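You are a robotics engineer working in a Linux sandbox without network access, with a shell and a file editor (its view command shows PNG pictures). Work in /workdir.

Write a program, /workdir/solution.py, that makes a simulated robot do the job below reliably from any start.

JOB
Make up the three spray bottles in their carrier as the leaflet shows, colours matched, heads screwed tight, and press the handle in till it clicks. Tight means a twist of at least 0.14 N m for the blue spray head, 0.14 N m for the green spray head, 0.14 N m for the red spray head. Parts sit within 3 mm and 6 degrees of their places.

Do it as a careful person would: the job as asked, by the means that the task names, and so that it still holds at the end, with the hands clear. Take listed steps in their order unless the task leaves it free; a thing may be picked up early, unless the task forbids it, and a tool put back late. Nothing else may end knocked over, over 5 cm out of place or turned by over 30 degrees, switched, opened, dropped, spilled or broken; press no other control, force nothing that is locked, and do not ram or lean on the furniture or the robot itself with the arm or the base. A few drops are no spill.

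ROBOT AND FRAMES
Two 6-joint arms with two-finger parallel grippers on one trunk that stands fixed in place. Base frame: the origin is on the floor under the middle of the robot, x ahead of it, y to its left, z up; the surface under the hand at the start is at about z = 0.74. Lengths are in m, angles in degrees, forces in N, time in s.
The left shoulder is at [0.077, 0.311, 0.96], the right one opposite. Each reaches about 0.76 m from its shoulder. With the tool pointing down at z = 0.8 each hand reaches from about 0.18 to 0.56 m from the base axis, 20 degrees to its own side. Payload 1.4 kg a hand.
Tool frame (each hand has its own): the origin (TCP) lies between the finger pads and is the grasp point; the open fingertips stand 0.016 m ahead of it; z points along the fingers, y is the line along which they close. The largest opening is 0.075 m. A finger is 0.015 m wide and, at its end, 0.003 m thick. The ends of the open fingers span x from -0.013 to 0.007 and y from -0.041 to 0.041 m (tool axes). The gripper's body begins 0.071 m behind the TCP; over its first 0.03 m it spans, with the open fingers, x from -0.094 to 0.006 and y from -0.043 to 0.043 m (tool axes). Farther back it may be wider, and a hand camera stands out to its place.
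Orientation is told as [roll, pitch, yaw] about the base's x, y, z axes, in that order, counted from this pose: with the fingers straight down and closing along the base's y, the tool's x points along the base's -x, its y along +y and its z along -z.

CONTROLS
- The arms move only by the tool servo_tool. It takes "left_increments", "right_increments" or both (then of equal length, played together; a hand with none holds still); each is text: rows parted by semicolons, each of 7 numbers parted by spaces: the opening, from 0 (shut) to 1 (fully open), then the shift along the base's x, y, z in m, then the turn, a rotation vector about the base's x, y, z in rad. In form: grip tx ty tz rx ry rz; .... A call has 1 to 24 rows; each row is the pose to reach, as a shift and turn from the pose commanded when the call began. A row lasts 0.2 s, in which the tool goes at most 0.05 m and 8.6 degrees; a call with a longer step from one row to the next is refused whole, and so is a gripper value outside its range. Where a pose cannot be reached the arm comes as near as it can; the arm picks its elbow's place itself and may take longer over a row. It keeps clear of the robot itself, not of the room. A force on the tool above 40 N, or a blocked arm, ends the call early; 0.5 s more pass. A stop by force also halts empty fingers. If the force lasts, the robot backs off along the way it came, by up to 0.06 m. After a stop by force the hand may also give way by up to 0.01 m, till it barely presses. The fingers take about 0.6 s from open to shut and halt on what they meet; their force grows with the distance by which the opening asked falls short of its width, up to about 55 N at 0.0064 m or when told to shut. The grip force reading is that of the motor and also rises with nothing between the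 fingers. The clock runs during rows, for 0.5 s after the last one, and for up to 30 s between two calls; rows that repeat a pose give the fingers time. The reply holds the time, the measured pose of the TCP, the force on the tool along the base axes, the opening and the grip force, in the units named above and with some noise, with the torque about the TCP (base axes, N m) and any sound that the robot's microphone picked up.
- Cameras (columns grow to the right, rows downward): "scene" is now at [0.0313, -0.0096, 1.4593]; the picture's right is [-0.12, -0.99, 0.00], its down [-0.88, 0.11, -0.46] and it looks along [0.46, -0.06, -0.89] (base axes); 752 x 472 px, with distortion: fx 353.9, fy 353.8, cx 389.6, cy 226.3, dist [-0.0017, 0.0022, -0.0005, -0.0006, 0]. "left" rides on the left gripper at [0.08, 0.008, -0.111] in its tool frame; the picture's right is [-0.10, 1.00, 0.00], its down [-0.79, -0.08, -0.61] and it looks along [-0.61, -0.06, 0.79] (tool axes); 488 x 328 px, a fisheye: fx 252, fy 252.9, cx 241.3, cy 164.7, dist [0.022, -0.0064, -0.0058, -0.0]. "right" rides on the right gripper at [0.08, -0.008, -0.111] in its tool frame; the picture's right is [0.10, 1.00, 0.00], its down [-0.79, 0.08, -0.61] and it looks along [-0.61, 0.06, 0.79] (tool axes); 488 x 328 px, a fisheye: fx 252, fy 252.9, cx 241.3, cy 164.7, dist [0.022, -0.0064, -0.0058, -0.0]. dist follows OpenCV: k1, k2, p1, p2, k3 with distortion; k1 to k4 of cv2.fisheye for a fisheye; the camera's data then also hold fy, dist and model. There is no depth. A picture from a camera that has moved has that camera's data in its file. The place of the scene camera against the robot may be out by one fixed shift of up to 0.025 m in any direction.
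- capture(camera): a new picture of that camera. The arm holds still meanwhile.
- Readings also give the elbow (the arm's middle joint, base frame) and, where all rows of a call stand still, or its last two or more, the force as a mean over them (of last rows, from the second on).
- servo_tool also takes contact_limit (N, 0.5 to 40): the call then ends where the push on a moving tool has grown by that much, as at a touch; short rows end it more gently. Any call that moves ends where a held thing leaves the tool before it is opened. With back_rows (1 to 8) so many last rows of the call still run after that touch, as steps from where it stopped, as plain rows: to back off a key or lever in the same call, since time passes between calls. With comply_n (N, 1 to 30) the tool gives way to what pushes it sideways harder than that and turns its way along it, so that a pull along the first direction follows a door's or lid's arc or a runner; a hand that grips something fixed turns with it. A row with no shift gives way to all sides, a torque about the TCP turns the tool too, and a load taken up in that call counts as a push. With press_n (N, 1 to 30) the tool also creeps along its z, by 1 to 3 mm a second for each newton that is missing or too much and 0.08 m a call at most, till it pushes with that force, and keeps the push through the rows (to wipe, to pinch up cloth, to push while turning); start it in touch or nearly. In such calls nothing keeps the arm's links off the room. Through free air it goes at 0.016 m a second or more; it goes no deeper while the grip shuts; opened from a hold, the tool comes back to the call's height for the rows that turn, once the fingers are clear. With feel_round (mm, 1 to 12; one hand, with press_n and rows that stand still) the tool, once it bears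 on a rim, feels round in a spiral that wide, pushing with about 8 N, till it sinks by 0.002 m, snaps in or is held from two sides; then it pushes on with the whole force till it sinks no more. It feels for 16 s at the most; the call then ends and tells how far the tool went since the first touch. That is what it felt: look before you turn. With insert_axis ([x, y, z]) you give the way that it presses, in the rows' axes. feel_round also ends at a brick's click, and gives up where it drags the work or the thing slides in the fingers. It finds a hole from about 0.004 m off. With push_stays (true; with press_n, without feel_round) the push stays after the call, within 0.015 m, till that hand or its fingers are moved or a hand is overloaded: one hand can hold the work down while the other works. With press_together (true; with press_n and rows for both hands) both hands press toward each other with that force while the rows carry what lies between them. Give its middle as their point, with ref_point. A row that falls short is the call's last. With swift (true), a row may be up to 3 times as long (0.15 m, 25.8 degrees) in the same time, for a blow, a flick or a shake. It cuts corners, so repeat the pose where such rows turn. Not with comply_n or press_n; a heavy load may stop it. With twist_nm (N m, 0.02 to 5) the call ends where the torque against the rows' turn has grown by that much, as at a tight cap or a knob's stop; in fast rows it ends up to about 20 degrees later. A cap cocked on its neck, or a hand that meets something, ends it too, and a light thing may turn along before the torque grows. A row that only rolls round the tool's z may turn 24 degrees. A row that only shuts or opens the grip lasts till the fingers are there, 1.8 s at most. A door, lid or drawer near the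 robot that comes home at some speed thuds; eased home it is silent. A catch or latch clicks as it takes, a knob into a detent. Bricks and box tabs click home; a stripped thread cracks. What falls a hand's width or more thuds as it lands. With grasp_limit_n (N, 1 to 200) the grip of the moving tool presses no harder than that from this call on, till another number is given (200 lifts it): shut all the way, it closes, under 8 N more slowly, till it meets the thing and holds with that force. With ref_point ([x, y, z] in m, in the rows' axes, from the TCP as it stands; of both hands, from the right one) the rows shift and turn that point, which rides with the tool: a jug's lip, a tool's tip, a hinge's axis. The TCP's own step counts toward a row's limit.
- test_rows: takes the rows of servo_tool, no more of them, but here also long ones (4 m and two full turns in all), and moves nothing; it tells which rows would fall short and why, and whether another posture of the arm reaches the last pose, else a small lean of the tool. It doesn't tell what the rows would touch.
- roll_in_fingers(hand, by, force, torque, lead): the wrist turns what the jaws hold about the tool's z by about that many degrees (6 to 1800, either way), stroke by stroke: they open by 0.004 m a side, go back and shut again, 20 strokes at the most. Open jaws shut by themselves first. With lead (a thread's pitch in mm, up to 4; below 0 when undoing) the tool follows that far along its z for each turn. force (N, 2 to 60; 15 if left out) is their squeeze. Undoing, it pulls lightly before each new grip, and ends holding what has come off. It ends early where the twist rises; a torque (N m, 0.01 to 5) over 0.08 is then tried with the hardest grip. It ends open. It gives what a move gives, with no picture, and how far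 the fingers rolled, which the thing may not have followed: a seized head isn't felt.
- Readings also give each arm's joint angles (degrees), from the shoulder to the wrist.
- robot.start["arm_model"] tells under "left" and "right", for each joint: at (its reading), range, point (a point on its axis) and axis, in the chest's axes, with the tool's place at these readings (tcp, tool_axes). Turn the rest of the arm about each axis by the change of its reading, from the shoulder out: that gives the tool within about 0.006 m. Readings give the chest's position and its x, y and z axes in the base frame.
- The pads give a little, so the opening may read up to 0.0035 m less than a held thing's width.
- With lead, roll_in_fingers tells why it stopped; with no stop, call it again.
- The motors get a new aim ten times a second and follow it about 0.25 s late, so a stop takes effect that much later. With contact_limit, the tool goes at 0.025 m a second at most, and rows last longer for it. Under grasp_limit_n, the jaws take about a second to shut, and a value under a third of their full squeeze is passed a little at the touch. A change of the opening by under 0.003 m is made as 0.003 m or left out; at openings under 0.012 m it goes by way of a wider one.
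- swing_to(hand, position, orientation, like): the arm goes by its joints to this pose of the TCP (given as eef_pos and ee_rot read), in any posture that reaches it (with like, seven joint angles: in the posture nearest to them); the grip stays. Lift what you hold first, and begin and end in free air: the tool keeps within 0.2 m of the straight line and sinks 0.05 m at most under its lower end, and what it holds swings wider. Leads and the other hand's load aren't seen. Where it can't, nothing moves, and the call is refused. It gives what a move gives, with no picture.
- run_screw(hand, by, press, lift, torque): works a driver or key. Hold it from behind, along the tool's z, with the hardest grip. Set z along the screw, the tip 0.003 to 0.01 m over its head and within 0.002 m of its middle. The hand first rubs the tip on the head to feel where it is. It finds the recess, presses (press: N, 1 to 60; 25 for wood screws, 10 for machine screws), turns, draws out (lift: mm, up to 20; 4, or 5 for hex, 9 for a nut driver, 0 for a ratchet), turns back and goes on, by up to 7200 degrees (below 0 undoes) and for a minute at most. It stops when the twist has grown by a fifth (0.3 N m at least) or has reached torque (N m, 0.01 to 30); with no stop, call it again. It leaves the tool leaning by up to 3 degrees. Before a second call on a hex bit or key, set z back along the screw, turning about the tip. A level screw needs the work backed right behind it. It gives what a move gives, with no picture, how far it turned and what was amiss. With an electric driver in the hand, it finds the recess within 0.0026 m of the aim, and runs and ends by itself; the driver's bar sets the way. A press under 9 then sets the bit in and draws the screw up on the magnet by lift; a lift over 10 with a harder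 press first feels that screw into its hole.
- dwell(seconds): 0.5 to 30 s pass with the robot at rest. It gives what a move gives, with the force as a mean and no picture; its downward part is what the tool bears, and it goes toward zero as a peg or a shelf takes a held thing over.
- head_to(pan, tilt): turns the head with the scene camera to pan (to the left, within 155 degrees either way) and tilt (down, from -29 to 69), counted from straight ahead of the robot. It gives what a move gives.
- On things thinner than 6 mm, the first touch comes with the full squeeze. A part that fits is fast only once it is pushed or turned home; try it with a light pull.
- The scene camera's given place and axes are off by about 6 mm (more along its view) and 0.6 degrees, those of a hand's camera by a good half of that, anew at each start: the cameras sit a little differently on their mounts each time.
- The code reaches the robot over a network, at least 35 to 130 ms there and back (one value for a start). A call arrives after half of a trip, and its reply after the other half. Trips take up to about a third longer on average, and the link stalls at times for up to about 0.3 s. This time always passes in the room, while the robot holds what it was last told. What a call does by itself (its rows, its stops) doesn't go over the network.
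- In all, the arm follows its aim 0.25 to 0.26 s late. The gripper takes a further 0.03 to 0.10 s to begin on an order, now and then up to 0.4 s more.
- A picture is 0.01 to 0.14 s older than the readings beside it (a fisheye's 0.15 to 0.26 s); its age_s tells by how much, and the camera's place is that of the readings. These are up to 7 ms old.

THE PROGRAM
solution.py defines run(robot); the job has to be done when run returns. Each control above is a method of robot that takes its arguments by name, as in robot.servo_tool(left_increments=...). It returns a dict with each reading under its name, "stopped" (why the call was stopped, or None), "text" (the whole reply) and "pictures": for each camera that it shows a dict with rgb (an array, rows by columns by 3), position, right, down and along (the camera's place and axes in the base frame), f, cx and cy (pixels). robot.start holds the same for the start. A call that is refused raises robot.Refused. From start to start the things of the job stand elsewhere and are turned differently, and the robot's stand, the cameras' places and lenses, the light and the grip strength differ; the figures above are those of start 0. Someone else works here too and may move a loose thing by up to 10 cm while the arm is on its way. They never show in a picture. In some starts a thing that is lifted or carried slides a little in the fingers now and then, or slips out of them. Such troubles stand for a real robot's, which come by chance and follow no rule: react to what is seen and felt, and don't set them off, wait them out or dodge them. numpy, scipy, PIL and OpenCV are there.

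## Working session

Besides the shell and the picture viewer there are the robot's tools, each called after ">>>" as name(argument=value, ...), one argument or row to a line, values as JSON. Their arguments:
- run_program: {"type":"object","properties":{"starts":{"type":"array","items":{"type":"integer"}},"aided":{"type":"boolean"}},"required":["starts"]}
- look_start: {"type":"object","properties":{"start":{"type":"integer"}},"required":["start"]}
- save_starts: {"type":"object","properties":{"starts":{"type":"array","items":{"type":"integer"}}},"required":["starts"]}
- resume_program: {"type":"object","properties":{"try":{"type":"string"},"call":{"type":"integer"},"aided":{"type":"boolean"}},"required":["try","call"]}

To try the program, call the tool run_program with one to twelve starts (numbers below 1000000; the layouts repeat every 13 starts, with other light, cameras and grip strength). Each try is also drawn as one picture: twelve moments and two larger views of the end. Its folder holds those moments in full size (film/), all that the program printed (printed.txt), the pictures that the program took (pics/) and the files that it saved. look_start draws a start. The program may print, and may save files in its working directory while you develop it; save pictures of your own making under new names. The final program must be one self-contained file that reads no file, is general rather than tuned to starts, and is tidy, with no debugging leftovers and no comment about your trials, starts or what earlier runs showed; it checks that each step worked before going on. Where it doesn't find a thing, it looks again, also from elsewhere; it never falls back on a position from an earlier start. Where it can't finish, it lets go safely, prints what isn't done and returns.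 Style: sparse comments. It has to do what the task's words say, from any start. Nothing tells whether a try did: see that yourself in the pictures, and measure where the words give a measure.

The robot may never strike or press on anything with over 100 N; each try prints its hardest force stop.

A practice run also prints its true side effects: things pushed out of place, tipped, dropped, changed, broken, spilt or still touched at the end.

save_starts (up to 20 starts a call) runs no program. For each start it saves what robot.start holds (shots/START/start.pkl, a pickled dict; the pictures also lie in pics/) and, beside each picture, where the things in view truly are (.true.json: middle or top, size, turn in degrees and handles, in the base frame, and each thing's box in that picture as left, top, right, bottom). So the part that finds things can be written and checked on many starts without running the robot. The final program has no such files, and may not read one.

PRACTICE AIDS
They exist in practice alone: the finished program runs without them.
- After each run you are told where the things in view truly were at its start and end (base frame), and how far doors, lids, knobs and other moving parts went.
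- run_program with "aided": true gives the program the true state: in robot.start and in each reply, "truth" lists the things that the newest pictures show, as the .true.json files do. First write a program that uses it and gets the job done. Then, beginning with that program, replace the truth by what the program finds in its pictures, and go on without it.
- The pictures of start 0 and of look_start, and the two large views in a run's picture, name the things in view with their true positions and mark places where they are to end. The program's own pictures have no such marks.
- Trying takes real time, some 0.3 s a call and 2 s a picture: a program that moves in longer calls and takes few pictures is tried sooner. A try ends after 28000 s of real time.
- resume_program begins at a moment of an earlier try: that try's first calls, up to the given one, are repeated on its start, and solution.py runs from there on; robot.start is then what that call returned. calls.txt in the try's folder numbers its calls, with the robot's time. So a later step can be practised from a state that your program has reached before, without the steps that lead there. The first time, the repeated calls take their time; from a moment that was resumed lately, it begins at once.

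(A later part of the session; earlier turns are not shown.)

View /workdir/runs/046_start48/film.png

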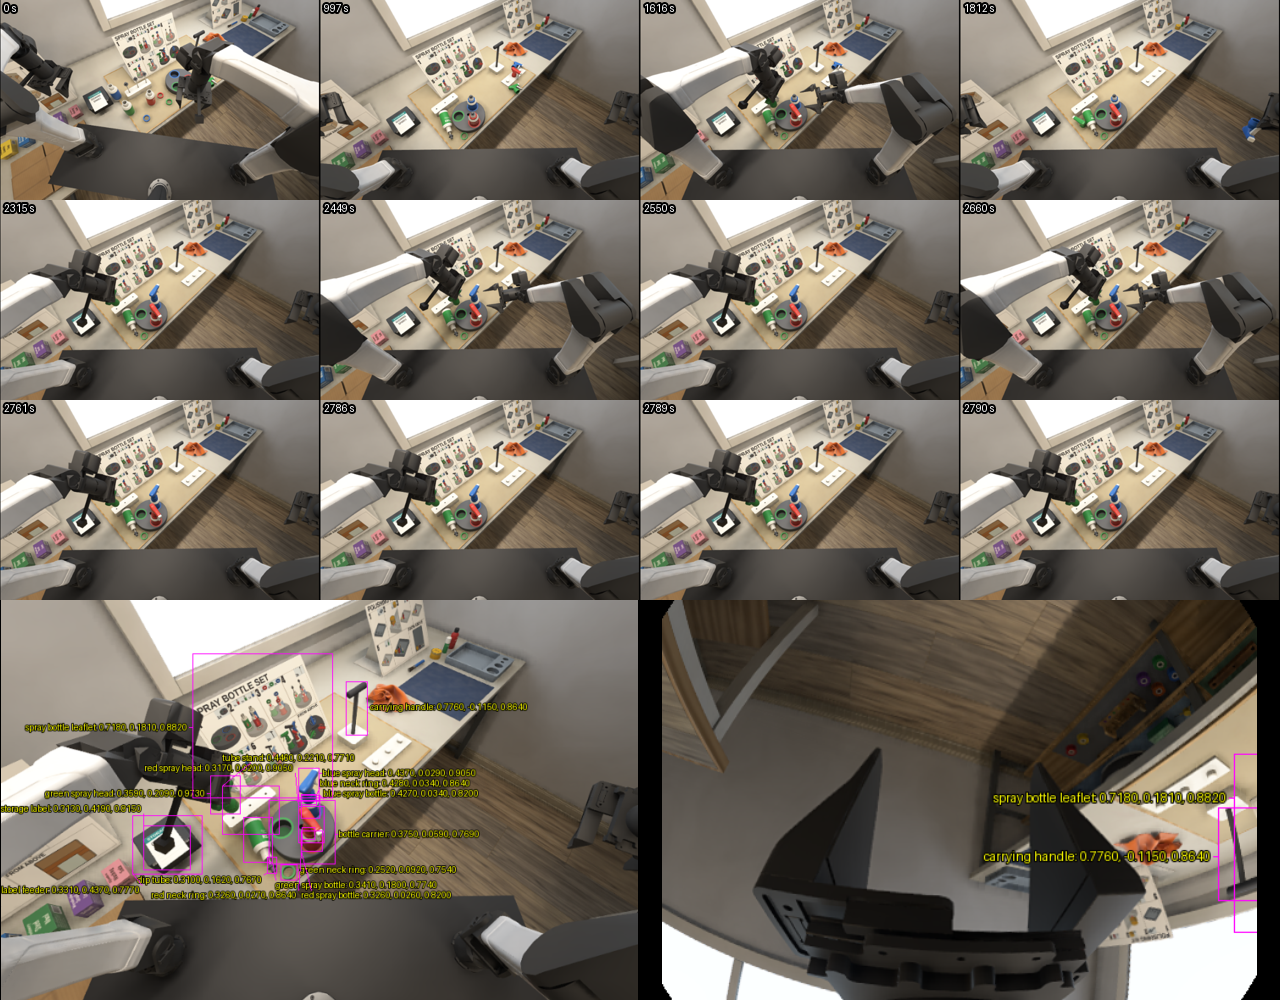

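```bash
cd /workdir; sed -n 376,402p runs/046_start48/log.txt | cut -c1-220; sed -n 436,456p runs/046_start48/log.txt | cut -c1-200; for s in 51 56; do grep -n -A18 "===== haul" runs/046_start$s/log.txt | cut -c1-200; done; cat dev/src/60_cell.py
```

```text
 367  768.8   fit check_seated dip tube 3 0.48/60 [-0.6 -1.2 -1.  -0.5 -0.8 -0. ] | green bottle 0.40/91 [-0.9 -1.2  0.1  0.3  0.   0. ]
 367  768.8   fit check_seated dip tube 3 0.47/60 [-0.2 -0.2 -1.1 -0.9 -0.5 -0. ] | green bottle 0.40/91 [-0.8 -1.   0.1  0.3 -0.   0. ]
 367  768.8  check_seated True [ 1.4 -0.6 -1.  -0.6 -1.  -0. ]
 367  768.8  ===== haul L green bottle 1186 
 367  768.8  haul L green bottle 1186
 370  776.8    fit confirm green bottle 0.80/131 [-0.1  0.7 -0.5  0.2 -0.4  0.4]
 371  780.0    slide L miss [ 1.   0.4  0.8 -0.  -0.2  0.3] F [-1.1  0.6  0.8] CL
 372  781.2    slide L miss [-0.4  0.5 -0.4  0.  -0.  -0.1] F [ 0.2 -0.2  0.8] 
 373  783.5    set_jaws (L,0,25) open 48.6
 373  783.5   close_in (L,green bottle) w52 t60 open 48.6
 374  790.0   slide L miss [24.8 -3.7 26.5 -2.6 -7.5  2.4] F [ 6.3 -0.7  1.2] CL part [34.6 -6.8 27.3]
 374  790.0   let_go L
 375  791.1     !! servo_tool {'heard': 'thud'}
 375  791.1    set_jaws (L,0.068) open 67.6
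 376  794.5    withdraw L [-66.4  -0.1 -68.4   0.8   0.9  -0.5] F [-0.   0.1 -1.3]
 378  798.2    fit track_carrier carrier 0.72/161 [ 5.2  0.   0.1 -0.  -0.   4.8]
 378  798.2    fit track_carrier carrier 0.69/158 [ 5.6  0.2  0.1 -0.   0.  -5.3]
 378  798.2    fit track_carrier carrier 0.60/146 [  5.7   0.2   0.2  -0.    0.  -15.9]
 378  798.2    fit track_carrier carrier 0.71/150 [ 5.1  0.   0.1 -0.   0.  15. ]
 378  798.2   track_carrier True
 378  798.2   measure_carrier
 380  803.3    look R [-13.   1.  26.]
 382  808.0    look R [ -6. -28.   7.]
 382  808.0    fit measure_carrier carrier 0.68/516 [ 2.9  0.9 -0.3 -0.1 -0.2 -0.1]
 382  808.0  ===== haul L green bottle 1182 
 382  808.0  haul L green bottle 1182
 385  817.3  PRINT Trying again: the green bottle has moved.
 421  884.6  ===== haul R red bottle 1164 
 421  884.6  haul R red bottle 1164
 423  890.4    fit confirm red bottle 0.71/126 [ 1.8 -3.2 -0.4 -0.   0.  -2.9]
 424  892.1    slide R miss [-0.   1.   0.1  0.  -0.4 -0.2] F [ 1.4  0.2 -0.7] 
 425  895.1    slide R miss [ 0.3 -0.2 -1.2  0.  -0.2 -0. ] F [-1.2 -0.7  0.2] CL
 426  897.3    set_jaws (R,0,25) open 49.8
 426  897.3   close_in (R,red bottle) w52 t60 open 49.8
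 427  907.8   slide R miss [13.1 -4.4  2.3 -1.  -2.6 -2.2] F [ 3.5 -1.8 -0.1] CL part [16.4 -5.7  2.4]
 427  907.8   let_go R
 428  908.9    set_jaws (R,0.068) open 68.0
 429  911.5    withdraw R [ 32.8   6.  -51.1  -1.4   0.9   0.2] F [ 0.4  0.9 -0.9]
 431  915.7    fit track_carrier carrier 0.73/199 [-0.1  2.2  0.2  0.  -0.   0.4]
 431  915.7    fit track_carrier carrier 0.69/187 [-0.2  2.2  0.2 -0.  -0.  10.5]
 431  915.7    fit track_carrier carrier 0.69/189 [-0.3  2.5  0.2  0.  -0.  -9.8]
 431  915.7    fit track_carrier carrier 0.65/190 [ -0.4   2.2   0.2   0.   -0.  -19.9]
 431  915.7   track_carrier True
 431  915.7   measure_carrier
 433  920.6    look L [-5. 10. 27.]
 435  922.5    look L [-5. 10. 27.]
 435  922.5    fit measure_carrier carrier 0.66/807 [ 5.6 -0.2  1.8 -0.1  0.2 -0.3]
 435  922.5  ===== advance blue head blue bottle
393: 389  836.7  ===== haul L red bottle 1187 
394- 389  836.7  haul L red bottle 1187
395- 392  844.7    fit confirm red bottle 0.79/131 [ 0.7 -0.2  0.4  0.7  0.5 -1.2]
396- 393  846.1    slide L miss [-0.8  0.5 -2.3  0.4  0.2  0.2] F [-0.2 -0.2  0.1] 
397- 394  849.2    slide L miss [-0.3 -1.3  1.4 -0.5 -0.1  0.2] F [-1.8  2.1  0.4] CL
398- 395  850.5    slide L miss [ 0.7 -0.4  0.8  0.2 -0.  -0.2] F [ 0.3 -1.2 -0.2] 
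399- 396  853.0    set_jaws (L,0,25) open 49.5
400- 396  853.0   close_in (L,red bottle) w52 t60 open 49.5
401- 397  857.7   slide L miss [ 4.3 -9.9  7.3 -3.8 -1.7  0. ] F [ 4.5 -3.9  0.6] CL part [  6.6 -14.9   7.5]
402- 397  857.7   let_go L
403- 398  859.0    set_jaws (L,0.068) open 67.9
404- 399  862.1    withdraw L [-67.2   1.  -69.7  -0.7   0.4   1. ] F [ 0.3 -0.5 -0.3]
405- 401  866.9    fit track_carrier carrier 0.90/234 [ 2.2  2.4  0.1  0.   0.  -2.9]
406- 401  866.9    fit track_carrier carrier 0.87/223 [ 2.1  2.3  0.1  0.  -0.   7.1]
407- 401  866.9    fit track_carrier carrier 0.86/216 [  2.3   2.1   0.1   0.    0.  -13. ]
408- 401  866.9    fit track_carrier carrier 0.80/202 [ 2.6  2.8  0.1  0.   0.  17.2]
409- 401  866.9   track_carrier True
410- 401  866.9   measure_carrier
411- 403  872.1    look R [-3. 11. 27.]
377: 367  766.1  ===== haul L green bottle 1152 
378- 367  766.1  haul L green bottle 1152
379- 370  774.2    fit confirm green bottle 0.75/128 [0.6 1.1 0.6 0.5 0.2 0.2]
380- 371  777.5    slide L miss [ 0.2  0.2  1.3 -0.2  0.1 -0.1] F [-1.4  0.6  0.8] CL
381- 372  780.0    set_jaws (L,0,25) open 49.9
382- 372  780.0   close_in (L,green bottle) w52 t60 open 49.9
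383- 373  788.3   slide L miss [18.7 -7.1 15.8 -1.5 -7.5 -0.6] F [ 4.7 -2.7  2.4] CL part [28.7 -9.1 16.5]
384- 373  788.3   let_go L
385- 374  789.6    set_jaws (L,0.068) open 68.2
386- 375  792.8    withdraw L [-61.7  -4.  -71.7   2.    1.7  -3.6] F [ 0.  -0.6 -1. ]
387- 377  797.1    fit track_carrier carrier 0.82/198 [ 0.1  2.1  0.1 -0.  -0.  -0.9]
388- 377  797.1    fit track_carrier carrier 0.80/198 [-0.1  1.8  0.1 -0.  -0.   9.1]
389- 377  797.1    fit track_carrier carrier 0.76/189 [  0.5   2.2   0.1  -0.   -0.  -10.9]
390- 377  797.1    fit track_carrier carrier 0.78/197 [-10.9   1.7   0.1  -0.   -0.   18.9]
391- 377  797.1   track_carrier True
392- 377  797.1   measure_carrier
393- 379  802.3    look L [-10.   8.  26.]
394- 381  804.3    look L [-10.   8.  26.]
395- 381  804.3    fit measure_carrier carrier 0.76/714 [ 3.  -0.9  2.5 -0.3 -0.2 -0. ]


# ---------------------------------------------------------------- moving and looking

PARK = np.array([-50, -20, 108, 68, 90, -20.])
HEAD_AIM = (0, 56)
PEN = np.array([[-.21, -.38, 0], [.03, .38, .28]])  # the space over the board for carrying, in the bench's frame
STRAIN_LEFT = np.array([.7, 1, .7, 0, .6, .4])  # the share of a joint's load that a stop leaves in its command


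def row_sizes(poses):
    """Each step between tool poses as a share of the longest step that a row may take."""
    turned = ((poses[1:, :3, :3] * poses[:-1, :3, :3]).sum((1, 2)) - 1) / 2
    return np.maximum(norm(np.diff(poses[:, :3, 3], axis=0)) / .05, np.arccos(np.clip(turned, -1, 1)) / (8.6 * DEG))


class Cell:
    """The robot and what it knows of the things round it."""

    def __init__(self, robot):
        self.robot = robot
        self.arms = [Arm(side, robot.start) for side in ('left', 'right')]
        self.things = [Thing('trunk', 'fixture', TRUNK, pose=np.eye(4))]
        self.unseen = []  # room to keep out of while a part is sought
        self.scene_error, self.bench = np.eye(4), None
        self.heard = ''

    def other(self, arm):
        return self.arms[arm is self.arms[0]]

    def known(self, *skipped):
        return [t for t in self.things if t.pose is not None and t not in skipped]

    def holder(self, thing):
        return next((arm for arm in self.arms if arm.held is thing), None)

    def note(self, guess):
        guess.thing.move(guess.pose)
        arm = self.holder(guess.thing)
        if arm:
            arm.hold = inv(arm.pose) @ guess.pose

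    def resting(self, *skipped):
        return self.known(*skipped, *(arm.held for arm in self.arms))

    def call(self, name, **options):
        try:
            reply = getattr(self.robot, name)(**options)
        except self.robot.Refused as refusal:
            raise Trouble(f'{name} was refused: {refusal}')
        self.heard += str(reply.get('heard', ''))
        for arm in self.arms if 't' in reply else ():
            arm.update(reply)
            if arm.held:
                arm.held.pose = arm.pose @ arm.hold
        return reply

    def send(self, arm, aims, **options):
        """Plays joint aims (as readings), one a row. Returns why the arm stopped short, if it did."""
        aims = [arm.solve(arm.command, arm.base), *aims]
        if not np.isfinite(aims).all():
            raise Trouble(f'the {arm.side} hand cannot reach that far')
        sizes = row_sizes(arm.links(np.array(aims), arm.base)[5])
        aims = np.vstack([np.linspace(a, b, 2 + int(size * 1.03))[1:] for a, b, size in zip(aims, aims[1:], sizes)])
        poses = arm.links(aims, arm.base)[5]
        while len(poses):
            count = 24 if len(poses) <= 24 and row_sizes(poses).sum() < 19 else min(18, len(poses) - 6)
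            part, poses = poses[:count], poses[count:]
            turns = Rotation.from_matrix(part[:, :3, :3] @ arm.command[:3, :3].T).as_rotvec()
            rows = np.c_[np.full(len(part), min(1, arm.jaws / FULL_OPENING)), part[:, :3, 3] - arm.command[:3, 3], turns]
            text = '; '.join(' '.join(f'{value:.5f}' for value in row) for row in rows)
            reply = self.call('servo_tool', **{arm.side + '_increments': text}, **options)
            arm.command = part[-1]
            stop = reply['stopped'] or next((key for key in reply if 'out of reach' in key), None)
            if stop:
                arm.command = read_pose(reply, arm.side)
                return stop
        return None

    def follow(self, arm, path, pace=1.0, rest=2, push=None, **options):
        """Runs along a path of joint values, leading each joint by its friction and by the give under a push.

        push is a downward force (N) and the point of the tool that bears it."""
        path = np.vstack([np.linspace(a, b, 2 + int(travel(a, b) / 2))[:-1] for a, b in zip(path, path[1:])] + [path[-1]])
        effort = np.maximum(row_sizes(arm.tool(path)) / .87, abs(np.diff(path, axis=0)).max(1) / 12)
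        effort = np.r_[0, np.cumsum(effort + 1e-9)] / pace
        speeds = np.ones(1)
        while speeds.sum() < effort[-1]:
            rank = np.arange(len(speeds) + 1)
            speeds = np.minimum(1, np.minimum(.5 * (rank + 1), .3 * (len(rank) - rank)))
        marks = np.cumsum(speeds) / speeds.sum() * effort[-1]
        steps = np.array([np.interp(marks, effort, column) for column in path.T]).T
        aims, last = [], path[0]
        for q in steps:
            moving = abs(q - last) > .04
            way = np.where(moving, np.sign(q - last), arm.way)
            arm.lag, arm.way, last = arm.lag + LEAD * (way - arm.way), way, np.where(moving, q, last)
            give = arm.levers(q, push[1])[:, 2] * push[0] * (1 / STIFFNESS + SAG) if push else 0
            aims.append(arm.readings_for(q) + arm.lag - give)
        stop = self.send(arm, aims + aims[-1:] * rest, **options)
        if stop:
            arm.lag, arm.way = np.zeros(6), np.zeros(6)
            if push:
                strain = arm.levers(arm.q, np.zeros(3)) @ np.r_[arm.force, arm.torque] / STIFFNESS * STRAIN_LEFT
                arm.command = arm.links(arm.readings - strain, arm.base)[5]
            return stop
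        for q in path:
            arm.play = np.where(abs(q - path[-1]) > .5, np.sign(q - path[-1]) * PLAY, arm.play)
        if 'contact_limit' in options:
            arm.lag = np.clip(aims[-1] - arm.readings - arm.play, -1.2, 1.2)
        elif rest and not push:
            arm.anchor()
        return None

    def gap_at(self, arm, q, opening, cap=.03):
        other = self.other(arm)
        balls, others = arm.balls(q, opening), other.balls(other.q, other.opening)
        if arm.held:
            balls = np.concatenate([balls, moved(arm.tool(q) @ arm.hold, skin_balls(arm.held))], -2)
        gap = clearance(balls, self.known(arm.held) + self.unseen, cap)
        near = (cdist(balls[:, ::5, :3].reshape(-1, 3), others[::4, :3]).reshape(len(q), -1) < .16).any(1)
        gap[near] = np.minimum(gap[near], separation(padded(balls[near]), padded(others)))
        return np.min([gap, *((travel(q, bad) - 4) * MM for bad in arm.refused[-3:])], 0)

    def route(self, arm, goal, width, margins=(.018, .007)):
        """A free way to these joint values; where it can, it keeps a held part low and over the board."""
        def gap_at(q):
            gap = self.gap_at(arm, q, width, margin + .002)
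            if penned:
                places = (inv(self.bench) @ arm.tool(np.vstack([arm.q, goal, q])) @ arm.hold @ shift(*arm.held.shape.centre))[:, :3, 3]
                low, high = np.minimum(PEN[0], places[:2].min(0) - .015), np.maximum(PEN[1], places[:2].max(0) + .03)
                gap[((places < low) | (places > high))[2:].any(1)] = -1
            return gap

        for margin, penned in [(margins[0], True)] * bool(arm.held) + [(margin, False) for margin in (*margins, margins[-1])]:
            path = find_route(arm, goal, gap_at, margin)
            if path is not None:
                return path
        return None

    def run_route(self, arm, path, opening, rest):
        if not arm.held:
            arm.jaws = opening
        arm.anchor()
        stop = self.follow(arm, path, .8 if arm.held else 1, rest)
        if stop:
            dense = np.vstack([np.linspace(a, b, 2 + int(travel(a, b))) for a, b in zip(path, path[1:])])
            arm.refused.append(dense[min(np.argmin(travel(dense, arm.q)) + 10, len(dense) - 1)])
            raise (OutOfBounds if 'out of reach' in stop else Trouble)(f'the {arm.side} arm stopped on its way: {stop}')

    def go(self, arm, goal, opening=FULL_OPENING, rest=4, **options):
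        """Moves through free air to these joint values."""
        path = self.route(arm, goal, arm.opening if arm.held else max(opening, arm.opening), **options)
        if path is None:
            raise Trouble(f'the {arm.side} arm has no free way')
        self.run_route(arm, path, opening, rest)

    def slide(self, arm, goal, pace=.3, **options):
        """Moves the tool in a straight line. Returns why it stopped short, if it did."""
        start = arm.pose
        change = twist_of(inv(start) @ goal)
        count = 2 + int(norm(change[:3]) / .01 + norm(change[3:]) / .06)
        path = arm.solve(np.array([start @ pose_of(change * part) for part in np.linspace(0, 1, count)]))
        if (arm.freedom(path[1:]) < min(-1.5, arm.freedom(path[0]))).any() or abs(np.diff(path, axis=0)).max() > 30:
            raise Trouble(f'the {arm.side} hand cannot reach that far')
        return self.follow(arm, path, pace, **options)

    def settle(self, arm, goal, point=None, tolerance=.0005):
        """Brings the tool to a pose, and with care a point (base frame) that is to ride with it."""
        point = goal[:3, 3] if point is None else point
        local = apply(inv(goal), point)
        for attempt in range(5):
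            miss = point - apply(arm.pose, local)[0]
            if attempt > 1 and norm(miss) > .007:
                raise Trouble(f'the {arm.side} arm is held up')
            turned = norm(twist_of(inv(arm.pose) @ goal)[3:]) / DEG
            if norm(miss * [1, 1, .4]) < tolerance and turned < .9:
                break
            stop = self.slide(arm, goal if turned > .7 else shift(*miss) @ arm.pose)
            if stop:
                raise Trouble(f'the {arm.side} hand met something: {stop}')

    def withdraw(self, arm, tool):
        """Draws the hand back from a pose, along the straight way that leaves it most room."""
        ways = grid((.05, .035, .02, 0), (0, .02, .045), (0, -.03, .03), (0, -15, 15))
        back, up, aside, pitch = ways[:, :, None] * np.linspace(.15, 1, 9)
        paths = arm.solve(shift(z=up) @ tool @ shift(aside, 0, -back) @ ry(pitch))
        good = (arm.freedom(paths) > min(1, arm.freedom(arm.q))).all(1) & (abs(paths - arm.q) < 45).all((1, 2))
        if good.any():
            gaps = self.gap_at(arm, paths[good].reshape(-1, 6), arm.opening, .02).reshape(-1, 9)
            detour = norm((ways.T - [.05, 0, 0, 0]) * [1, 1, 1, .002])[good]
            best = np.argmax(np.minimum(gaps.min(1), .005) * 4 + gaps.mean(1) + gaps[:, -1] - .06 * detour)
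            arm.anchor()
            self.follow(arm, np.vstack([arm.q, paths[good][best]]), .4, 3)

    def set_jaws(self, arm, opening, force=None):
        arm.jaws = opening
        options = {} if force is None else {'grasp_limit_n': force}
        self.send(arm, [arm.solve(arm.command, arm.base)] * (4 if force else 2), **options)

    def park(self, *arms):
        """Takes arms out of the way; one that holds a part waits over its own end of the board if it can."""
        for arm in arms:
            goal = PARK
            if arm.held:
                depth, across, tilt = grid((-.15, -.08), np.array([.2, .26, .32]) * np.sign(arm.base[1]), (0, 30))
                places = apply(self.bench, np.c_[depth, across, depth * 0 + .24])
                q = arm.solve(shift(*places.T) @ rz(bearing(places - arm.base)) @ ry(-tilt) @ DOWN)
                q = q[arm.freedom(q) > 8]
                goal = [PARK, *q[self.gap_at(arm, q, arm.opening) > .025]][-1] if len(q) else PARK
            if travel(arm.q, goal) > 8:
                self.go(arm, goal, arm.jaws, rest=0)

    def snap(self, arm=None):
        """A view from a hand's camera, or from the scene camera."""
        name = arm.side if arm else 'scene'
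        picture = self.call('capture', camera=name)['pictures'][name]
        balls = np.vstack([each.balls(each.q, each.opening) for each in self.arms])
        if arm:
            return View(picture, arm.pose @ arm.mount, HAND_VIEW_NOISE, balls)
        return View(picture, self.scene_error @ picture_pose(picture), SCENE_VIEW_NOISE, balls)

    def look(self, arm, points, seen=(), skipped=(), avoid=(), nearest=0):
        """The view of these points that adds most to the views seen; the arm keeps clear of the balls to avoid."""
        middle, other = points.mean(0), self.other(arm)
        q = viewpoints(arm, middle, [far for far in (.17, .22, .29, .38, .5) if far >= nearest])
        eyes = (arm.tool(q) @ arm.mount)[:, :3, 3]
        scene, balls = [(t.shape, t.pose) for t in self.known(*skipped)], other.balls(other.q, other.opening)
        share = np.mean([in_sight(point, eyes, scene, balls) for point in points], 0)
        known = 3 * np.eye(3) + sum(told(view.pose[:3, 3] - middle) for view in seen)
        cost = travel(q, arm.q) / 300 - np.log(np.linalg.det(known + told(eyes - middle) * share[:, None, None] ** 2))
        cost[share <= .3 * share.max(initial=0)] = np.inf
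        width, failures = arm.opening if arm.held else FULL_OPENING, 0
        for some in np.array_split(cheapest(cost, 400), 20):
            some = some[self.gap_at(arm, q[some], width) > .022] if len(some) else some
            for goal in q[some]:
                if all(separation(arm.balls(goal, width), keep) > .025 for keep in avoid) and failures < 4:
                    path = self.route(arm, goal, width)
                    failures += path is None
                    if path is not None:
                        try:
                            self.run_route(arm, path, FULL_OPENING, 4)
                            return self.snap(arm)
                        except OutOfBounds:
                            failures += 1
        return None
```

```bash
cd /workdir; sed -n 138,170p dev/src/20_shapes.py; cat dev/src/30_arms.py | sed -n 1,180p
```

```text
TRUNK = Shape((UNKNOWN, lathe((50, 700), (50, 1380), sides=8)), (UNKNOWN, box((-200, 175), (-400, 400), (700, 903))), step=500)


class Thing:
    def __init__(self, name, kind, shape, colour=None, pose=None):
        self.name, self.kind, self.shape, self.colour, self.pose = name, kind, shape, colour, pose
        self.seat, self.riders = None, []
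        self.rested, self.lost = [], []  # the poses from which it was taken, and those at which it was lost
        self.refuted = np.zeros((0, 3))  # places at which a close look did not bear it out
        self.drags, self.turned, self.stalls, self.tight = 0, 0, 0, False

    @property
    def centre(self):
        return apply(self.pose, self.shape.centre)[0]

    @property
    def load(self):
        """All that rides on it."""
        return [thing for rider in self.riders for thing in (rider, *rider.load)]

    def lose(self):
        if self.seat:
            self.seat.riders.remove(self)
        self.lost.append(self.pose)
        self.pose = self.seat = None

    def move(self, pose):
        for rider in self.riders:
            rider.move(pose @ inv(self.pose) @ rider.pose)
        self.pose = pose


# ---------------------------------------------------------------- arms

JOINT_LOW = np.array([-148, -88, 2, -88, 2, -118.])
JOINT_HIGH = np.array([173, 118, 175, 88, 178, 118.])
UPPER_ARM, FOREARM, ELBOW_BEND = .264, math.hypot(.245, .06), math.atan2(.06, .245)
WRIST_TO_TCP = shift(.044, 0, .1663)
LINK_MASSES = ((1, 1.4, (0, 0, .132)), (2, 1.0, (.1225, 0, .03)), (3, .45, (0, 0, -.037)),
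               (4, .4, (0, 0, -.02)), (5, .75, (-.036, 0, -.0863)))
SAG = np.array([0, .032, -.007, .381, .206, 0])  # degrees per N m that the readings miss
STIFFNESS = np.array([280, 280, 280, 14, 12, 12.]) * DEG
PLAY = np.array([.115, .03, 0, 0, 0, 0])
LEAD = PLAY + [.04, .12, .1, .27, .3, .29]  # how far a moving joint trails its aim
FULL_OPENING = .075


def finger_balls():
    balls = []
    for z, low, high, thick, count in ((14.5, -6, 7, 3, 3), (10, -9.5, 7.5, 3.6, 4), (5, -13, 8, 4.4, 4),
                                       (0, -17, 8, 5, 5), (-6, -23, 8, 6.5, 5), (-13, -29, 9, 9, 5),
                                       (-21, -37, 9, 11.5, 5), (-30, -47, 10, 16, 4), (-41, -60, 10, 22, 4),
                                       (-53, -82, 10, 29, 4), (-64, -98, 10, 33, 4)):
        balls += [(x, thick / 2, z, thick / 2) for x in np.linspace(low + thick / 2, high - thick / 2, count)]
    return np.array(balls) * MM


FINGER = finger_balls()
PALM = np.array([(x, y, -80, 18) for x in (-82, -58, -32, -7) for y in (-31, 0, 31)]
                + [(-44, 0, z, 36) for z in (-105, -135, -165, -190)]
                + [(20, 0, -90, 12), (40, 0, -100, 12), (60, 0, -110, 13), (89, 0, -122, 18)]
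                + [(89 + x, y, z - 122, 10) for x, z in ((1, 9), (9, -1), (-1, -9), (-9, 1)) for y in (-13, 13)]) * MM
LINK_BALLS = {3: np.array([(0, 0, 0, 45), (0, 0, -40, 42), (42, 0, -74, 36), (35, 0, -30, 36)]) * MM,
              2: np.array([(x, 0, 60 * min(1, x / 60), 42) for x in (0, 40, 80, 120, 160, 200)]) * MM,
              1: np.array([(0, 0, z, 45) for z in (60, 110, 160, 210)]) * MM}


HAND = np.vstack([FINGER, FINGER * [1, -1, 1, 1], PALM])
JAW_SIDE = np.r_[np.ones(len(FINGER)), -np.ones(len(FINGER)), np.zeros(len(PALM))]


def hand_balls(opening):
    """Balls (x, y, z, radius) that fill the gripper."""
    return HAND + np.asarray(opening)[..., None, None] * JAW_SIDE[:, None] * [0, .5, 0, 0]


def moved(pose, balls):
    centres = apply(pose, balls[..., :3])
    return np.concatenate([centres, np.broadcast_to(balls[..., 3:], centres.shape[:-1] + (1,))], -1)


def read_pose(reply, side):
    pose = shift(*reply[side + '_eef_pos'])
    pose[:3, :3] = Rotation.from_euler('xyz', reply[side + '_ee_rot'], degrees=True).as_matrix()
    return pose @ DOWN


def picture_pose(picture):
    pose = shift(*picture['position'])
    pose[:3, :3] = Rotation.from_matrix(np.c_[picture['right'], picture['down'], picture['along']]).as_matrix()
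    return pose


class Arm:
    """Kinematics of one arm. Joint values are the true ones unless they are called readings."""

    ERRORS = np.r_[.3, .5, .5, 4, 4, 4, np.full(3, .02), spread(5, .4)]

    def __init__(self, side, start):
        self.side, self.sign = side, 1 if side == 'right' else -1
        self.base = np.array([.06, -.3 * self.sign, .96])
        self.errors = np.zeros(15)  # joint offsets, shift of the base, camera mount
        self.given_mount = inv(read_pose(start, side)) @ picture_pose(start['pictures'][side])
        self.command = read_pose(start, side)
        self.opening = start[side + '_opening']
        self.jaws = self.opening
        self.held, self.hold = None, None  # the thing in the fingers and its pose in the tool's frame
        self.grasp, self.mishaps = None, 0
        self.lag = np.zeros(6)
        self.way = np.zeros(6)
        self.refused = []  # joint values at which the controller would not go on
        self.play = np.zeros(6)
        self.readings = self.solve(self.command, self.base)
        self.update(start)

    def update(self, reply):
        readings = self.solve(read_pose(reply, self.side), self.base)
        self.play = np.clip(self.play + self.readings - readings, -PLAY, PLAY)
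        self.readings = readings
        self.opening = reply[self.side + '_opening']
        self.force = np.array(reply.get(self.side + '_mean force', reply[self.side + '_force']))
        self.torque = np.array(reply[self.side + '_ft_torque'])

    def anchor(self):
        """Takes the pose at which the free arm has come to rest as the measure of its command."""
        self.lag = LEAD * self.way
        self.command = self.links(self.readings + self.play + self.lag, self.base)[5]

    def links(self, q, base=None):
        q = np.moveaxis(q, -1, 0)
        steps = (shift(*(self.base + self.errors[6:9] if base is None else base)) @ rz(self.sign * q[0]),
                 shift(.02) @ ry(q[1]), shift(z=UPPER_ARM) @ ry(q[2] - 90), shift(.245, 0, .06) @ ry(q[3] - 90),
                 shift(z=-.074) @ rx(-self.sign * (q[4] - 90)), rz(-self.sign * q[5]) @ DOWN @ WRIST_TO_TCP)
        frames = [steps[0]]
        for step in steps[1:]:
            frames.append(frames[-1] @ step)
        return frames

    def tool(self, q):
        return self.links(q)[5]

    def solve(self, pose, base=None):
        """Joint values for tool poses; not a number where the arm is too short."""
        wrist = pose @ inv(WRIST_TO_TCP)
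        place = wrist[..., :3, 3] - (self.base + self.errors[6:9] if base is None else base)
        heading = bearing(place)
        m = rz(-heading) @ wrist @ DOWN
        pitch = np.arctan2(m[..., 0, 2], m[..., 2, 2])
        out = np.hypot(place[..., 0], place[..., 1]) - .02 + .074 * np.sin(pitch)
        up = place[..., 2] + .074 * np.cos(pitch)
        with np.errstate(invalid='ignore'):
            elbow = np.arccos((out ** 2 + up ** 2 - UPPER_ARM ** 2 - FOREARM ** 2) / (2 * UPPER_ARM * FOREARM))
        q1 = np.arctan2(out, up) - np.arctan2(FOREARM * np.sin(elbow), UPPER_ARM + FOREARM * np.cos(elbow))
        q2 = elbow + ELBOW_BEND
        q4 = math.pi / 2 + self.sign * np.arcsin(np.clip(m[..., 1, 2], -1, 1))
        q5 = -self.sign * np.arctan2(m[..., 1, 0], m[..., 1, 1])
        return np.stack([self.sign * heading * DEG, q1, q2, pitch + math.pi - q1 - q2, q4, q5], -1) / DEG

    def freedom(self, q):
        """Degrees left to the nearest joint limit, awkward wrist, straight elbow or tight fold."""
        readings = q - self.errors[:6]
        low = np.maximum(JOINT_LOW, [-75, -48, 27, -88, 15, -118])
        high = np.minimum(JOINT_HIGH, [100, 118, 175, 88, 165, 118])
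        out = UPPER_ARM * np.sin(q[..., 1] * DEG) + FOREARM * np.sin((q[..., 1] + q[..., 2]) * DEG - ELBOW_BEND)
        return np.nan_to_num(np.minimum(np.minimum(readings - low, high - readings).min(-1), (out - .06) / .003), nan=-99)

    def axes(self, q):
        frames = self.links(q)
        ways = [frames[0][:3, 2] * self.sign, frames[1][:3, 1], frames[2][:3, 1], frames[3][:3, 1],
                frames[4][:3, 0] * -self.sign, frames[5][:3, 2] * self.sign]
        return np.array(ways), np.array([frames[i][:3, 3] for i in (0, 1, 2, 3, 4, 4)]), frames

    def levers(self, q, point):
        """Joint torques for each unit of force and of torque at a point of the tool."""
        ways, places, frames = self.axes(q)
        return np.c_[np.cross(ways, apply(frames[5], point) - places), ways]

    def sag(self, q):
        ways, places, frames = self.axes(q)
        torque = np.zeros(6)
        for link, mass, centre in LINK_MASSES:
            lever = apply(frames[link], np.array(centre)) - places
            torque += 9.81 * mass * (lever[:, 0] * ways[:, 1] - lever[:, 1] * ways[:, 0]) * (np.arange(6) <= link)
        return SAG * torque

    def readings_for(self, q):
        return q - self.errors[:6] - self.sag(q - self.errors[:6])

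    @property
    def q(self):
        return self.readings + self.play + self.errors[:6] + self.sag(self.readings)

    @property
    def pose(self):
        return self.tool(self.q)

    @property
    def mount(self):
        return self.given_mount @ pose_of(self.errors[9:])

    def balls(self, q, opening):
        frames = self.links(q)
        return np.concatenate([moved(frames[5], hand_balls(opening))]
                              + [moved(frames[link], balls) for link, balls in LINK_BALLS.items()], -2)


def padded(balls):
    """An arm's balls with the room that the controller keeps round its links."""
    rank = np.arange(balls.shape[-2])
    return balls + np.outer((rank >= len(HAND)) & (rank < len(HAND) + sum(map(len, LINK_BALLS.values()))), [0, 0, 0, .018])
```

```bash
cd /workdir; cat dev/src/55_grasps.py
```

```text
# ---------------------------------------------------------------- grasps, hand-overs and regrasps

APPROACH = shift(z=[0, -.015, -.03, -.05])
SPINS = rz(np.arange(0, 360, 10))
LIFTS = {'bottle': .05, 'ring': .04, 'tube': .06, 'head': .04, 'handle': .045}
HAND_OVER_COST, PUT_DOWN_COST, IMPROVISED_COST = 3.0, 3.5, 6.0
DRAG = .05
DRAG_RANGE = ([-.05, -.015, -.015, -45, 0, -110], [.02, .015, .03, 45, 80, 110])  # fingertip from the part, and tool turn
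# The poses in which a part may be put down on the way.
STATIONS = {'bottle': SPINS, 'ring': np.r_[SPINS, SPINS @ OTHER_FACE],
            'tube': (shift(z=.008) @ SPINS[::3, None] @ ry(86) @ shift(z=-.07) @ SPINS[::3]).reshape(-1, 4, 4),
            'handle': (shift(z=.009) @ SPINS[::3, None] @ rx(89) @ shift(z=-.12) @ SPINS[::18]).reshape(-1, 4, 4),
            'head': np.concatenate([shift(z=z) @ SPINS[::3] @ rx(roll) for z, roll in ((0, 0), (.017, 98), (.017, -98))])}


def pick_path(kind, tools):
    return np.concatenate([shift(z=LIFTS[kind]) @ tools[:, None], tools[:, None] @ APPROACH], 1)


def pinch(x, z, tilt, depth):
    """The tool across y at a point of a part (mm), which lies depth mm ahead of the TCP."""
    return shift(x * MM, 0, z * MM) @ ry(-tilt) @ DOWN @ shift(z=-depth * MM)


def rim_pinch(floor, tilt):
    """A pinch on a low round rim, with the fingertips' lowest corner at floor."""
    return pinch(0, floor + 7 * abs(math.cos(tilt * DEG)) + 7 * abs(math.sin(tilt * DEG)), tilt, 9)


# Each grasp: the tool's pose on the part, the width, the gap for each finger, a cost, and whether it will do for fitting.
def bottle_grasps():
    for tilt in range(-130, 131, 10):
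        yield pinch(0, 121, tilt, 4), 25, 8, abs(tilt) / 150, True
    for z, tilt in product((40, 74), (*range(45, 136, 15), *range(-135, -44, 15))):
        yield pinch(0, z, tilt, 0), 52, 8, .8 + abs(abs(tilt) - 90) / 150, True


def ring_grasps():
    for face in (np.eye(4), OTHER_FACE):
        for tilt in range(-80, 81, 10):
            yield face @ rim_pinch(2.5, tilt), 39, 6, abs(tilt) / 100, True
        for side, roll, tilt in product((-1, 1), (-10, 0, 10), range(-40, 41, 10)):
            wall = shift(0, side * .0165, .005) @ rx(roll) @ shift(z=-.005)
            yield face @ wall @ rim_pinch(3 + abs(roll) / 8, tilt), 7, 5.5, .5 + abs(roll) / 20, False


def tube_grasps():
    for tilt in range(-80, 81, 10):
        yield rim_pinch(127.5, tilt), 12, 9, abs(tilt) / 150, True
    for z, tilt in product((65, 100), (*range(45, 136, 15), *range(-135, -44, 15))):
        yield pinch(0, z, tilt, 12), 6, 9, .5 + abs(abs(tilt) - 90) / 150, False


def head_grasps():
    for flip, tilt in product((0, 180), range(-120, 121, 10)):
        yield shift(-.005) @ rz(flip) @ pinch(0, 53, tilt, 4), 24, 8, abs(tilt) / 200, True
    for spin, tilt in product(SPINS, range(-135, 136, 15)):
        yield spin @ rim_pinch(3, tilt), 33, 5.5, .3, True
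    for spin, tilt in product(SPINS, range(-180, 180, 15)):
        yield spin @ pinch(0, 11, tilt, 11), 33, 3.6, 1.5, False
    for roll, tilt, (depth, gap) in product((-90, 90), range(-180, 180, 10), ((8, 6), (12, 4))):
        yield shift(.046, 0, .0563) @ rx(roll) @ pinch(0, 0, tilt, depth), 17.5, gap, depth / 5, False
        yield shift(z=.0335) @ rx(roll) @ pinch(0, 0, tilt, depth - 2), 67, 4, depth / 4, False
    for tilt in range(-180, 180, 15):
        for along in (0, -.006):
            yield shift(.0375, 0, .0115) @ ry(-26.6) @ shift(z=along) @ rz(90) @ pinch(0, 0, tilt, 9), 5, 6, 3, False
        for x, z, width in ((39, 8, 11.5), (-23, 57, 22), (30, 57, 19.5)):
            yield pinch(x, z, tilt, 9), width, 6, 2.5, False


def handle_grasps():
    for flip, x, roll, tilt in product((0, 180), (0, -22, 22), range(-90, 91, 15), range(-90, 91, 15)):
        cost = (abs(roll) + abs(tilt)) / 200 + abs(x) / 20
        yield rz(flip) @ shift(z=.21) @ rx(roll) @ pinch(x, 0, tilt, 3), 21, 8, cost, True
    for spin, z, tilt in product(SPINS[::2], (120, 155, 183), (60, 75, 90, 105, -70, -90, -110)):
        yield spin @ pinch(0, z, tilt, 7), 14, 8, .6, True


class Grasps:
    """The ways to hold a kind of part."""

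    def __init__(self, shape, options, round_part):
        poses, width, gap, cost, firm = map(np.array, zip(*options))
        width, opening = width * MM, (width + 2 * gap) * MM
        part = [Thing('part', 'part', shape, pose=np.eye(4))]
        free = clearance(moved(poses[:, None] @ APPROACH, hand_balls(opening)[:, None]), part).min(1)
        good = np.flatnonzero((free > .002) & (clearance(moved(poses, hand_balls(width)), part) > -.002))
        self.spins = SPINS if round_part else SPINS[:1]
        self.poses, self.closed = np.zeros((2, 0, 4, 4))
        self.width = self.opening = self.cost = self.firm = np.zeros(0, bool)
        self.add(*(values[good] for values in (poses, poses, width, opening, cost + np.exp(-free / .002) * 2, firm)))

    def add(self, poses, closed, *values):
        """closed is the tool's pose on the part once the pads have turned the part square to themselves."""
        self.poses, self.closed = (np.r_[old, (self.spins @ new[:, None]).reshape(-1, 4, 4)]
                                   for old, new in ((self.poses, poses), (self.closed, closed)))
        self.width, self.opening, self.cost, self.firm = (
            np.r_[old, np.repeat(new, len(self.spins))]
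            for old, new in zip((self.width, self.opening, self.cost, self.firm), values))

    def bent(self, index, bend):
        """Poses, closed poses and openings of grasps that are shifted and skewed; each bend lies within -1 to 1."""
        along, across, back, pitch, roll, yaw, wider = bend.T
        width, tip = self.width[index], shift(z=.011)
        skew = np.minimum(42, .3 / width)
        closed = self.poses[index] @ tip @ shift(along * .003, 0, back * .002 - .001) @ ry(pitch * 10)
        poses = closed @ rx(roll * skew) @ rz(yaw * skew) @ shift(y=across * .003)
        return poses @ inv(tip), closed @ inv(tip), np.minimum(self.opening[index] + .002 + wider * .007, FULL_OPENING)

    def improvise(self, arm, thing, obstacles):
        """Adds grasps that are bent till they get at a part in a tight spot."""
        rng = np.random.default_rng(len(self.poses))
        floors, others = split_floors(obstacles)
        usual = np.flatnonzero(self.cost < IMPROVISED_COST)
        index = usual.repeat(np.maximum(1, (4000 * self.width[usual] ** -2 / (self.width[usual] ** -2).sum()).astype(int)))
        bend = rng.uniform(-1, 1, (len(index), 7))
        for _ in range(8):
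            poses, closed, opening = self.bent(index, bend)
            q = arm.solve(pick_path(thing.kind, thing.pose @ poses))
            room = np.minimum((arm.freedom(q).min(1) - 2) * MM, .008)
            near = np.flatnonzero(room > -.006)
            for part in np.split(near, range(150, len(near), 150)) if len(near) else ():
                balls = arm.balls(q[part], opening[part, None])
                room[part] = np.min([room[part], clearance(balls, others, .01).min(1), 3 * clearance(balls, floors, .004).min(1),
                                     2 * clearance(balls[:, 1:], [thing], .005).min(1) - .002], 0)
            order = np.argsort(.0004 * norm(bend) - room)
            best = order[np.sort(np.unique(index[order], return_index=True)[1])[:40]]
            good = best[room[best] > .0012][:4]
            found = poses[good], closed[good], self.width[index[good]], opening[good]
            steps = rng.normal(size=(len(best), 14, 7)) * .35 * (np.arange(14) > 0)[:, None]
            index, bend = index[best].repeat(14), np.clip(bend[best, None] + steps, -1, 1).reshape(-1, 7)
        self.add(*found, np.full(len(good), IMPROVISED_COST), np.zeros(len(good), bool))


GRASPS = {'bottle': Grasps(bottle_shape(RED), bottle_grasps(), True), 'ring': Grasps(ring_shape(RED), ring_grasps(), True),
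          'tube': Grasps(TUBE, tube_grasps(), True), 'head': Grasps(head_shape(RED), head_grasps(), False),
          'handle': Grasps(HANDLE, handle_grasps(), False)}
NO_WAY = (np.inf, None)


def cheapest(cost, count):
    order = np.argsort(cost)[:count]
    return order[np.isfinite(cost[order])]


def best_of(*options):
    return min(options, key=lambda option: option[0])


def best_hook(arm, thing, obstacles, bench):
    """The (cost, tool, pull) by which shut fingers hook a low part best to draw it nearer."""
    inward, solids, best = bearing(arm.base - thing.centre), split_floors(obstacles)[1], NO_WAY
    for askew in range(-60, 61, 15):
        way = rz(inward + askew)
        steps = shift(*np.outer(way[:3, 0], np.linspace(0, DRAG, 6)))
        room = clearance(moved(steps @ thing.pose, skin_balls(thing)), solids, .008)
        toll = (room[0] - room.min()) * 500 + (askew / 40) ** 2
        if toll < best[0] and apply(inv(bench) @ steps[-1], thing.centre)[0, 0] > -.21:
            ahead, aside, up, yaw, tilt, roll = RANDOM.uniform(*DRAG_RANGE, (40000, 6)).T
            tips = thing.centre + apply(way, np.c_[ahead, aside, up])
            tools = shift(*tips.T) @ rz(inward + 180 + yaw) @ ry(-tilt) @ DOWN @ rz(roll) @ shift(z=-.016)
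            tools = tools[arm.freedom(arm.solve(tools)) > 2.5][:4000]
            tools = tools[abs(clearance(moved(tools, hand_balls(0)), [thing]) - .002) < .002]
            hook = -clearance(moved(steps[1:3, None] @ tools, hand_balls(0)[:2 * len(FINGER)]), [thing]).min(0)
            some = cheapest(np.where(hook > .0015, -hook, np.inf), 60)
            paths = np.concatenate([shift(z=[.04, .02]), steps]) @ tools[some, None]
            cost = toll + rate(arm, paths, 0, obstacles) / 2 - np.minimum(hook[some], .008) * 600
            best = best_of(best, *((cost[i], tools[some[i]], way[:3, 0] * DRAG) for i in cheapest(cost, 1)))
    return best


class Plan:
    """Chooses hands and grasps that take a part along one of its entry paths (path, waypoint, 4, 4)."""

    def __init__(self, cell, thing, entries=np.zeros((0, 1, 4, 4)), tolls=0):
        self.cell, self.thing, self.entries, self.tolls = cell, thing, entries, tolls
        self.grasps, self.obstacles = GRASPS[thing.kind], cell.resting(thing)
        self.solids = split_floors(self.obstacles)[1]
        self.placing, self.direct_costs = {}, {}
        spins = len(self.grasps.spins)
        for arm in cell.arms:
            costs = [(self.path_costs(arm, self.grasps.poses[i], i, entries) + tolls).min(initial=np.inf)
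                     if self.grasps.firm[i] else np.inf for i in range(0, len(self.grasps.poses), spins)]
            self.placing[arm] = np.repeat(costs, spins)

    def path_costs(self, arm, grip, index, paths):
        tools = paths[:, ::-1] @ grip
        return rate(arm, np.concatenate([tools, tools[:, :1] @ APPROACH[2]], 1), self.grasps.opening[index], self.obstacles)

    def pick_costs(self, arm, pose, indices=slice(None)):
        tools = pick_path(self.thing.kind, pose @ self.grasps.poses[indices])
        return rate(arm, tools, self.grasps.opening[indices], self.obstacles) + self.grasps.cost[indices]

    def alike(self, index):
        poses, width = self.grasps.poses, self.grasps.width
        return (norm(poses[:, :3, 2] - poses[index, :3, 2]) < .45) & (width == width[index])

    def pick(self, pose, deep=False):
        """The cheapest (cost, arm, grasp) to take the part where it rests; deep allows one more step on the way."""
        costs = {arm: self.pick_costs(arm, pose) + self.cell.grudges(self.thing, arm) for arm in self.cell.arms}
        totals = {arm: cost + self.placing[arm] for arm, cost in costs.items()}
        best = best_of(*((total.min(), arm, total.argmin()) for arm, total in totals.items()))
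        for _, (arm, cost) in product(range(4), costs.items()):
            index = cost.argmin()
            if cost[index] < best[0] and not (deep and best[0] < np.inf):
                onward = self.onward(arm, self.grasps.closed[index], index, best[0] - cost[index], deep)
                best = best_of(best, (cost[index] + onward[0], arm, index))
                cost[self.alike(index)] = np.inf
        return best

    def onward(self, arm, grip, index, limit=np.inf, deep=False):
        """The cheapest (cost, action, details) for a part in a hand; dearer ways than limit are not sought."""
        best, taker, width = NO_WAY, self.cell.other(arm), self.grasps.width[index]
        if self.grasps.firm[index] and len(self.entries):
            cost = self.path_costs(arm, grip, index, self.entries) + self.tolls
            best = (cost.min(), 'insert', self.entries[cost.argmin()])
        if min(limit, best[0]) > HAND_OVER_COST + 1:
            best = best_of(best, self.hand_over(arm, grip, width, self.placing[taker]))
        if min(limit, best[0]) > PUT_DOWN_COST + (2 if self.thing.colour in COLOURS else 9):
            best = best_of(best, self.put_down(arm, grip, index, self.direct_cost, 24))
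        if deep and best[0] == np.inf:
            best = self.put_down(arm, grip, index, lambda rest: self.pick(rest)[0], 5)
        values = np.zeros(len(self.grasps.poses))
        for _ in range(6 if deep and best[0] == np.inf else 0):
            cost, *relay = self.hand_over(arm, grip, width, values)
            if cost < best[0]:
                best = best_of(best, (cost + self.onward(taker, self.grasps.poses[relay[2]], relay[2])[0], *relay))
                values[self.alike(relay[2])] = np.inf
        return best

    def free_places(self, arm, count=4):
        """Places on the board that have room and lie well for an arm, with a cost for each."""
        places = apply(self.cell.bench, grid(np.arange(-.21, .03, .02), np.arange(-.34, .35, .02), [0]).T)
        room = clearance(np.c_[places + [0, 0, .004], np.zeros(len(places))][:, None], self.solids, .11)
        cost = (.11 - room) * 12 + abs(norm((places - arm.base)[:, :2]) - .38) * 6
        cost[room < .04] = np.inf
        for _ in range(count):
            best = cost.argmin()
            if cost[best] < np.inf:
                yield places[best], cost[best]
                cost[norm(places - places[best]) < .08] = np.inf

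    def put_down(self, arm, grip, index, cost_from, count):
        """The cheapest way on by a rest on the board; cost_from rates a resting pose, count of them at most."""
        stations, options, best = STATIONS[self.thing.kind], [], NO_WAY
        for place, toll in self.free_places(arm):
            paths = shift(z=[.04, 0]) @ (shift(*place) @ stations)[:, None]
            room = clearance(moved(paths, skin_balls(self.thing)), self.solids).min(1)
            costs = np.where(room > .012, self.path_costs(arm, grip, index, paths) + toll + PUT_DOWN_COST, np.inf)
            options += [(costs[i], paths[i]) for i in cheapest(costs, 1 if len(self.grasps.spins) > 1 else count // 2)]
        for cost, path in sorted(options, key=lambda option: option[0])[:count]:
            if cost + 1 < best[0]:
                best = best_of(best, (cost + cost_from(path[-1]), 'put down', path))
        return best

    def direct_cost(self, pose):
        if pose.tobytes() not in self.direct_costs:
            able = {arm: np.flatnonzero(np.isfinite(cost)) for arm, cost in self.placing.items()}
            self.direct_costs[pose.tobytes()] = min(
                (self.pick_costs(arm, pose, some) + self.placing[arm][some]).min(initial=np.inf) for arm, some in able.items())
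        return self.direct_costs[pose.tobytes()]

    def hands_apart(self, grip, width, indices):
        """Cost of taking the part by these grasps from a hand that holds it by grip."""
        grasps = self.grasps
        taking = moved(grasps.poses[indices, None] @ APPROACH[[0, 2]], hand_balls(grasps.opening[indices])[:, None])
        gap = separation(taking, moved(grip, hand_balls(width))).min(1)
        free = np.flatnonzero(gap > .003)
        leaving = moved(grip @ APPROACH[[0, 2]], hand_balls(width + .012)).reshape(-1, 4)
        holding = moved(grasps.poses[indices[free]], hand_balls(grasps.width[indices[free]]))
        gap[free] = np.minimum(gap[free], separation(holding, leaving))
        return np.where(gap > .003, 3 * np.exp(-np.maximum(gap, 0) / .005), np.inf)

    def hand_over(self, giver, grip, width, values):
        """The cheapest way on by the other hand, given what each of its grasps will cost from there on."""
        taker, grasps = self.cell.other(giver), self.grasps
        value = values + grasps.cost + self.cell.grudges(self.thing, taker)
        indices = cheapest(value, 700)
        cost = value[indices] + self.hands_apart(grip, width, indices)
        indices, cost = indices[cheapest(cost, 150)], cost[cheapest(cost, 150)]
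        meetings, ease = self.meetings(giver)
        meeting, lot = np.zeros((len(indices), 3), int), np.zeros((len(indices), 3))
        for i, index in enumerate(indices):
            freedom = taker.freedom(taker.solve(meetings @ (inv(grip) @ grasps.poses[index])))
            total = np.where(freedom > 6, ease + 1.5 * np.exp(-np.maximum(freedom, 0) / 12), np.inf)
            meeting[i] = np.argsort(total)[[0, 3, 12]]
            lot[i] = cost[i] + total[meeting[i]] + HAND_OVER_COST
        best = NO_WAY
        for flat in cheapest(lot.ravel(), 60):
            if lot.flat[flat] < best[0]:
                index, tool = indices[flat // 3], meetings[meeting.flat[flat]]
                best = best_of(best, (lot.flat[flat] + self.meeting_cost(giver, tool, grip, width, index), 'hand over', tool, index))
        return best

    def meetings(self, giver):
        """Tool poses over the board, between the arms, in which the giver may offer a part."""
        places = grid((.3, .36, .42, .48), (-.07, 0, .07), (.9, .96, 1.02)).T
        room = clearance(np.c_[places, np.zeros(len(places))][:, None], self.obstacles, .12)
        short = np.maximum(-.22 - apply(inv(self.cell.bench), places)[:, 0], 0)
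        cost = (.12 - room) * 30 + short * 20 + places @ [4, 0, 4] + abs(places[:, 1]) * 3
        chosen = np.argsort(cost)[[0, 1, 3, 6]]
        which, yaw, tilt, roll = grid(chosen, range(-60, 61, 15), range(0, 106, 15), range(-105, 106, 15))
        place = places[which.astype(int)]
        tools = shift(*place.T) @ rz(bearing(place - giver.base) + yaw) @ ry(-tilt) @ DOWN @ rz(roll)
        freedom = giver.freedom(giver.solve(tools))
        good = freedom > 8
        return tools[good], 1.5 * np.exp(-freedom[good] / 12) + cost[which.astype(int)][good] - cost.min()

    def meeting_cost(self, giver, tool, grip, width, index):
        taker, opening = self.cell.other(giver), self.grasps.opening[index]
        leaving, taking = tool @ APPROACH, tool @ inv(grip) @ self.grasps.poses[index] @ APPROACH
        cost = rate(giver, leaving[None], width + .012, self.obstacles)[0] + rate(taker, taking[None], opening, self.obstacles)[0]
        if cost < np.inf:
            one, two = giver.balls(giver.solve(tool), width), taker.balls(taker.solve(taking[0]), opening)
            gap = min(separation(one[len(HAND):], two), separation(two[len(HAND):], one),
                      clearance(moved(tool @ inv(grip), skin_balls(self.thing)), self.obstacles))
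            cost += 0 if gap > .028 else np.inf
        return cost
```

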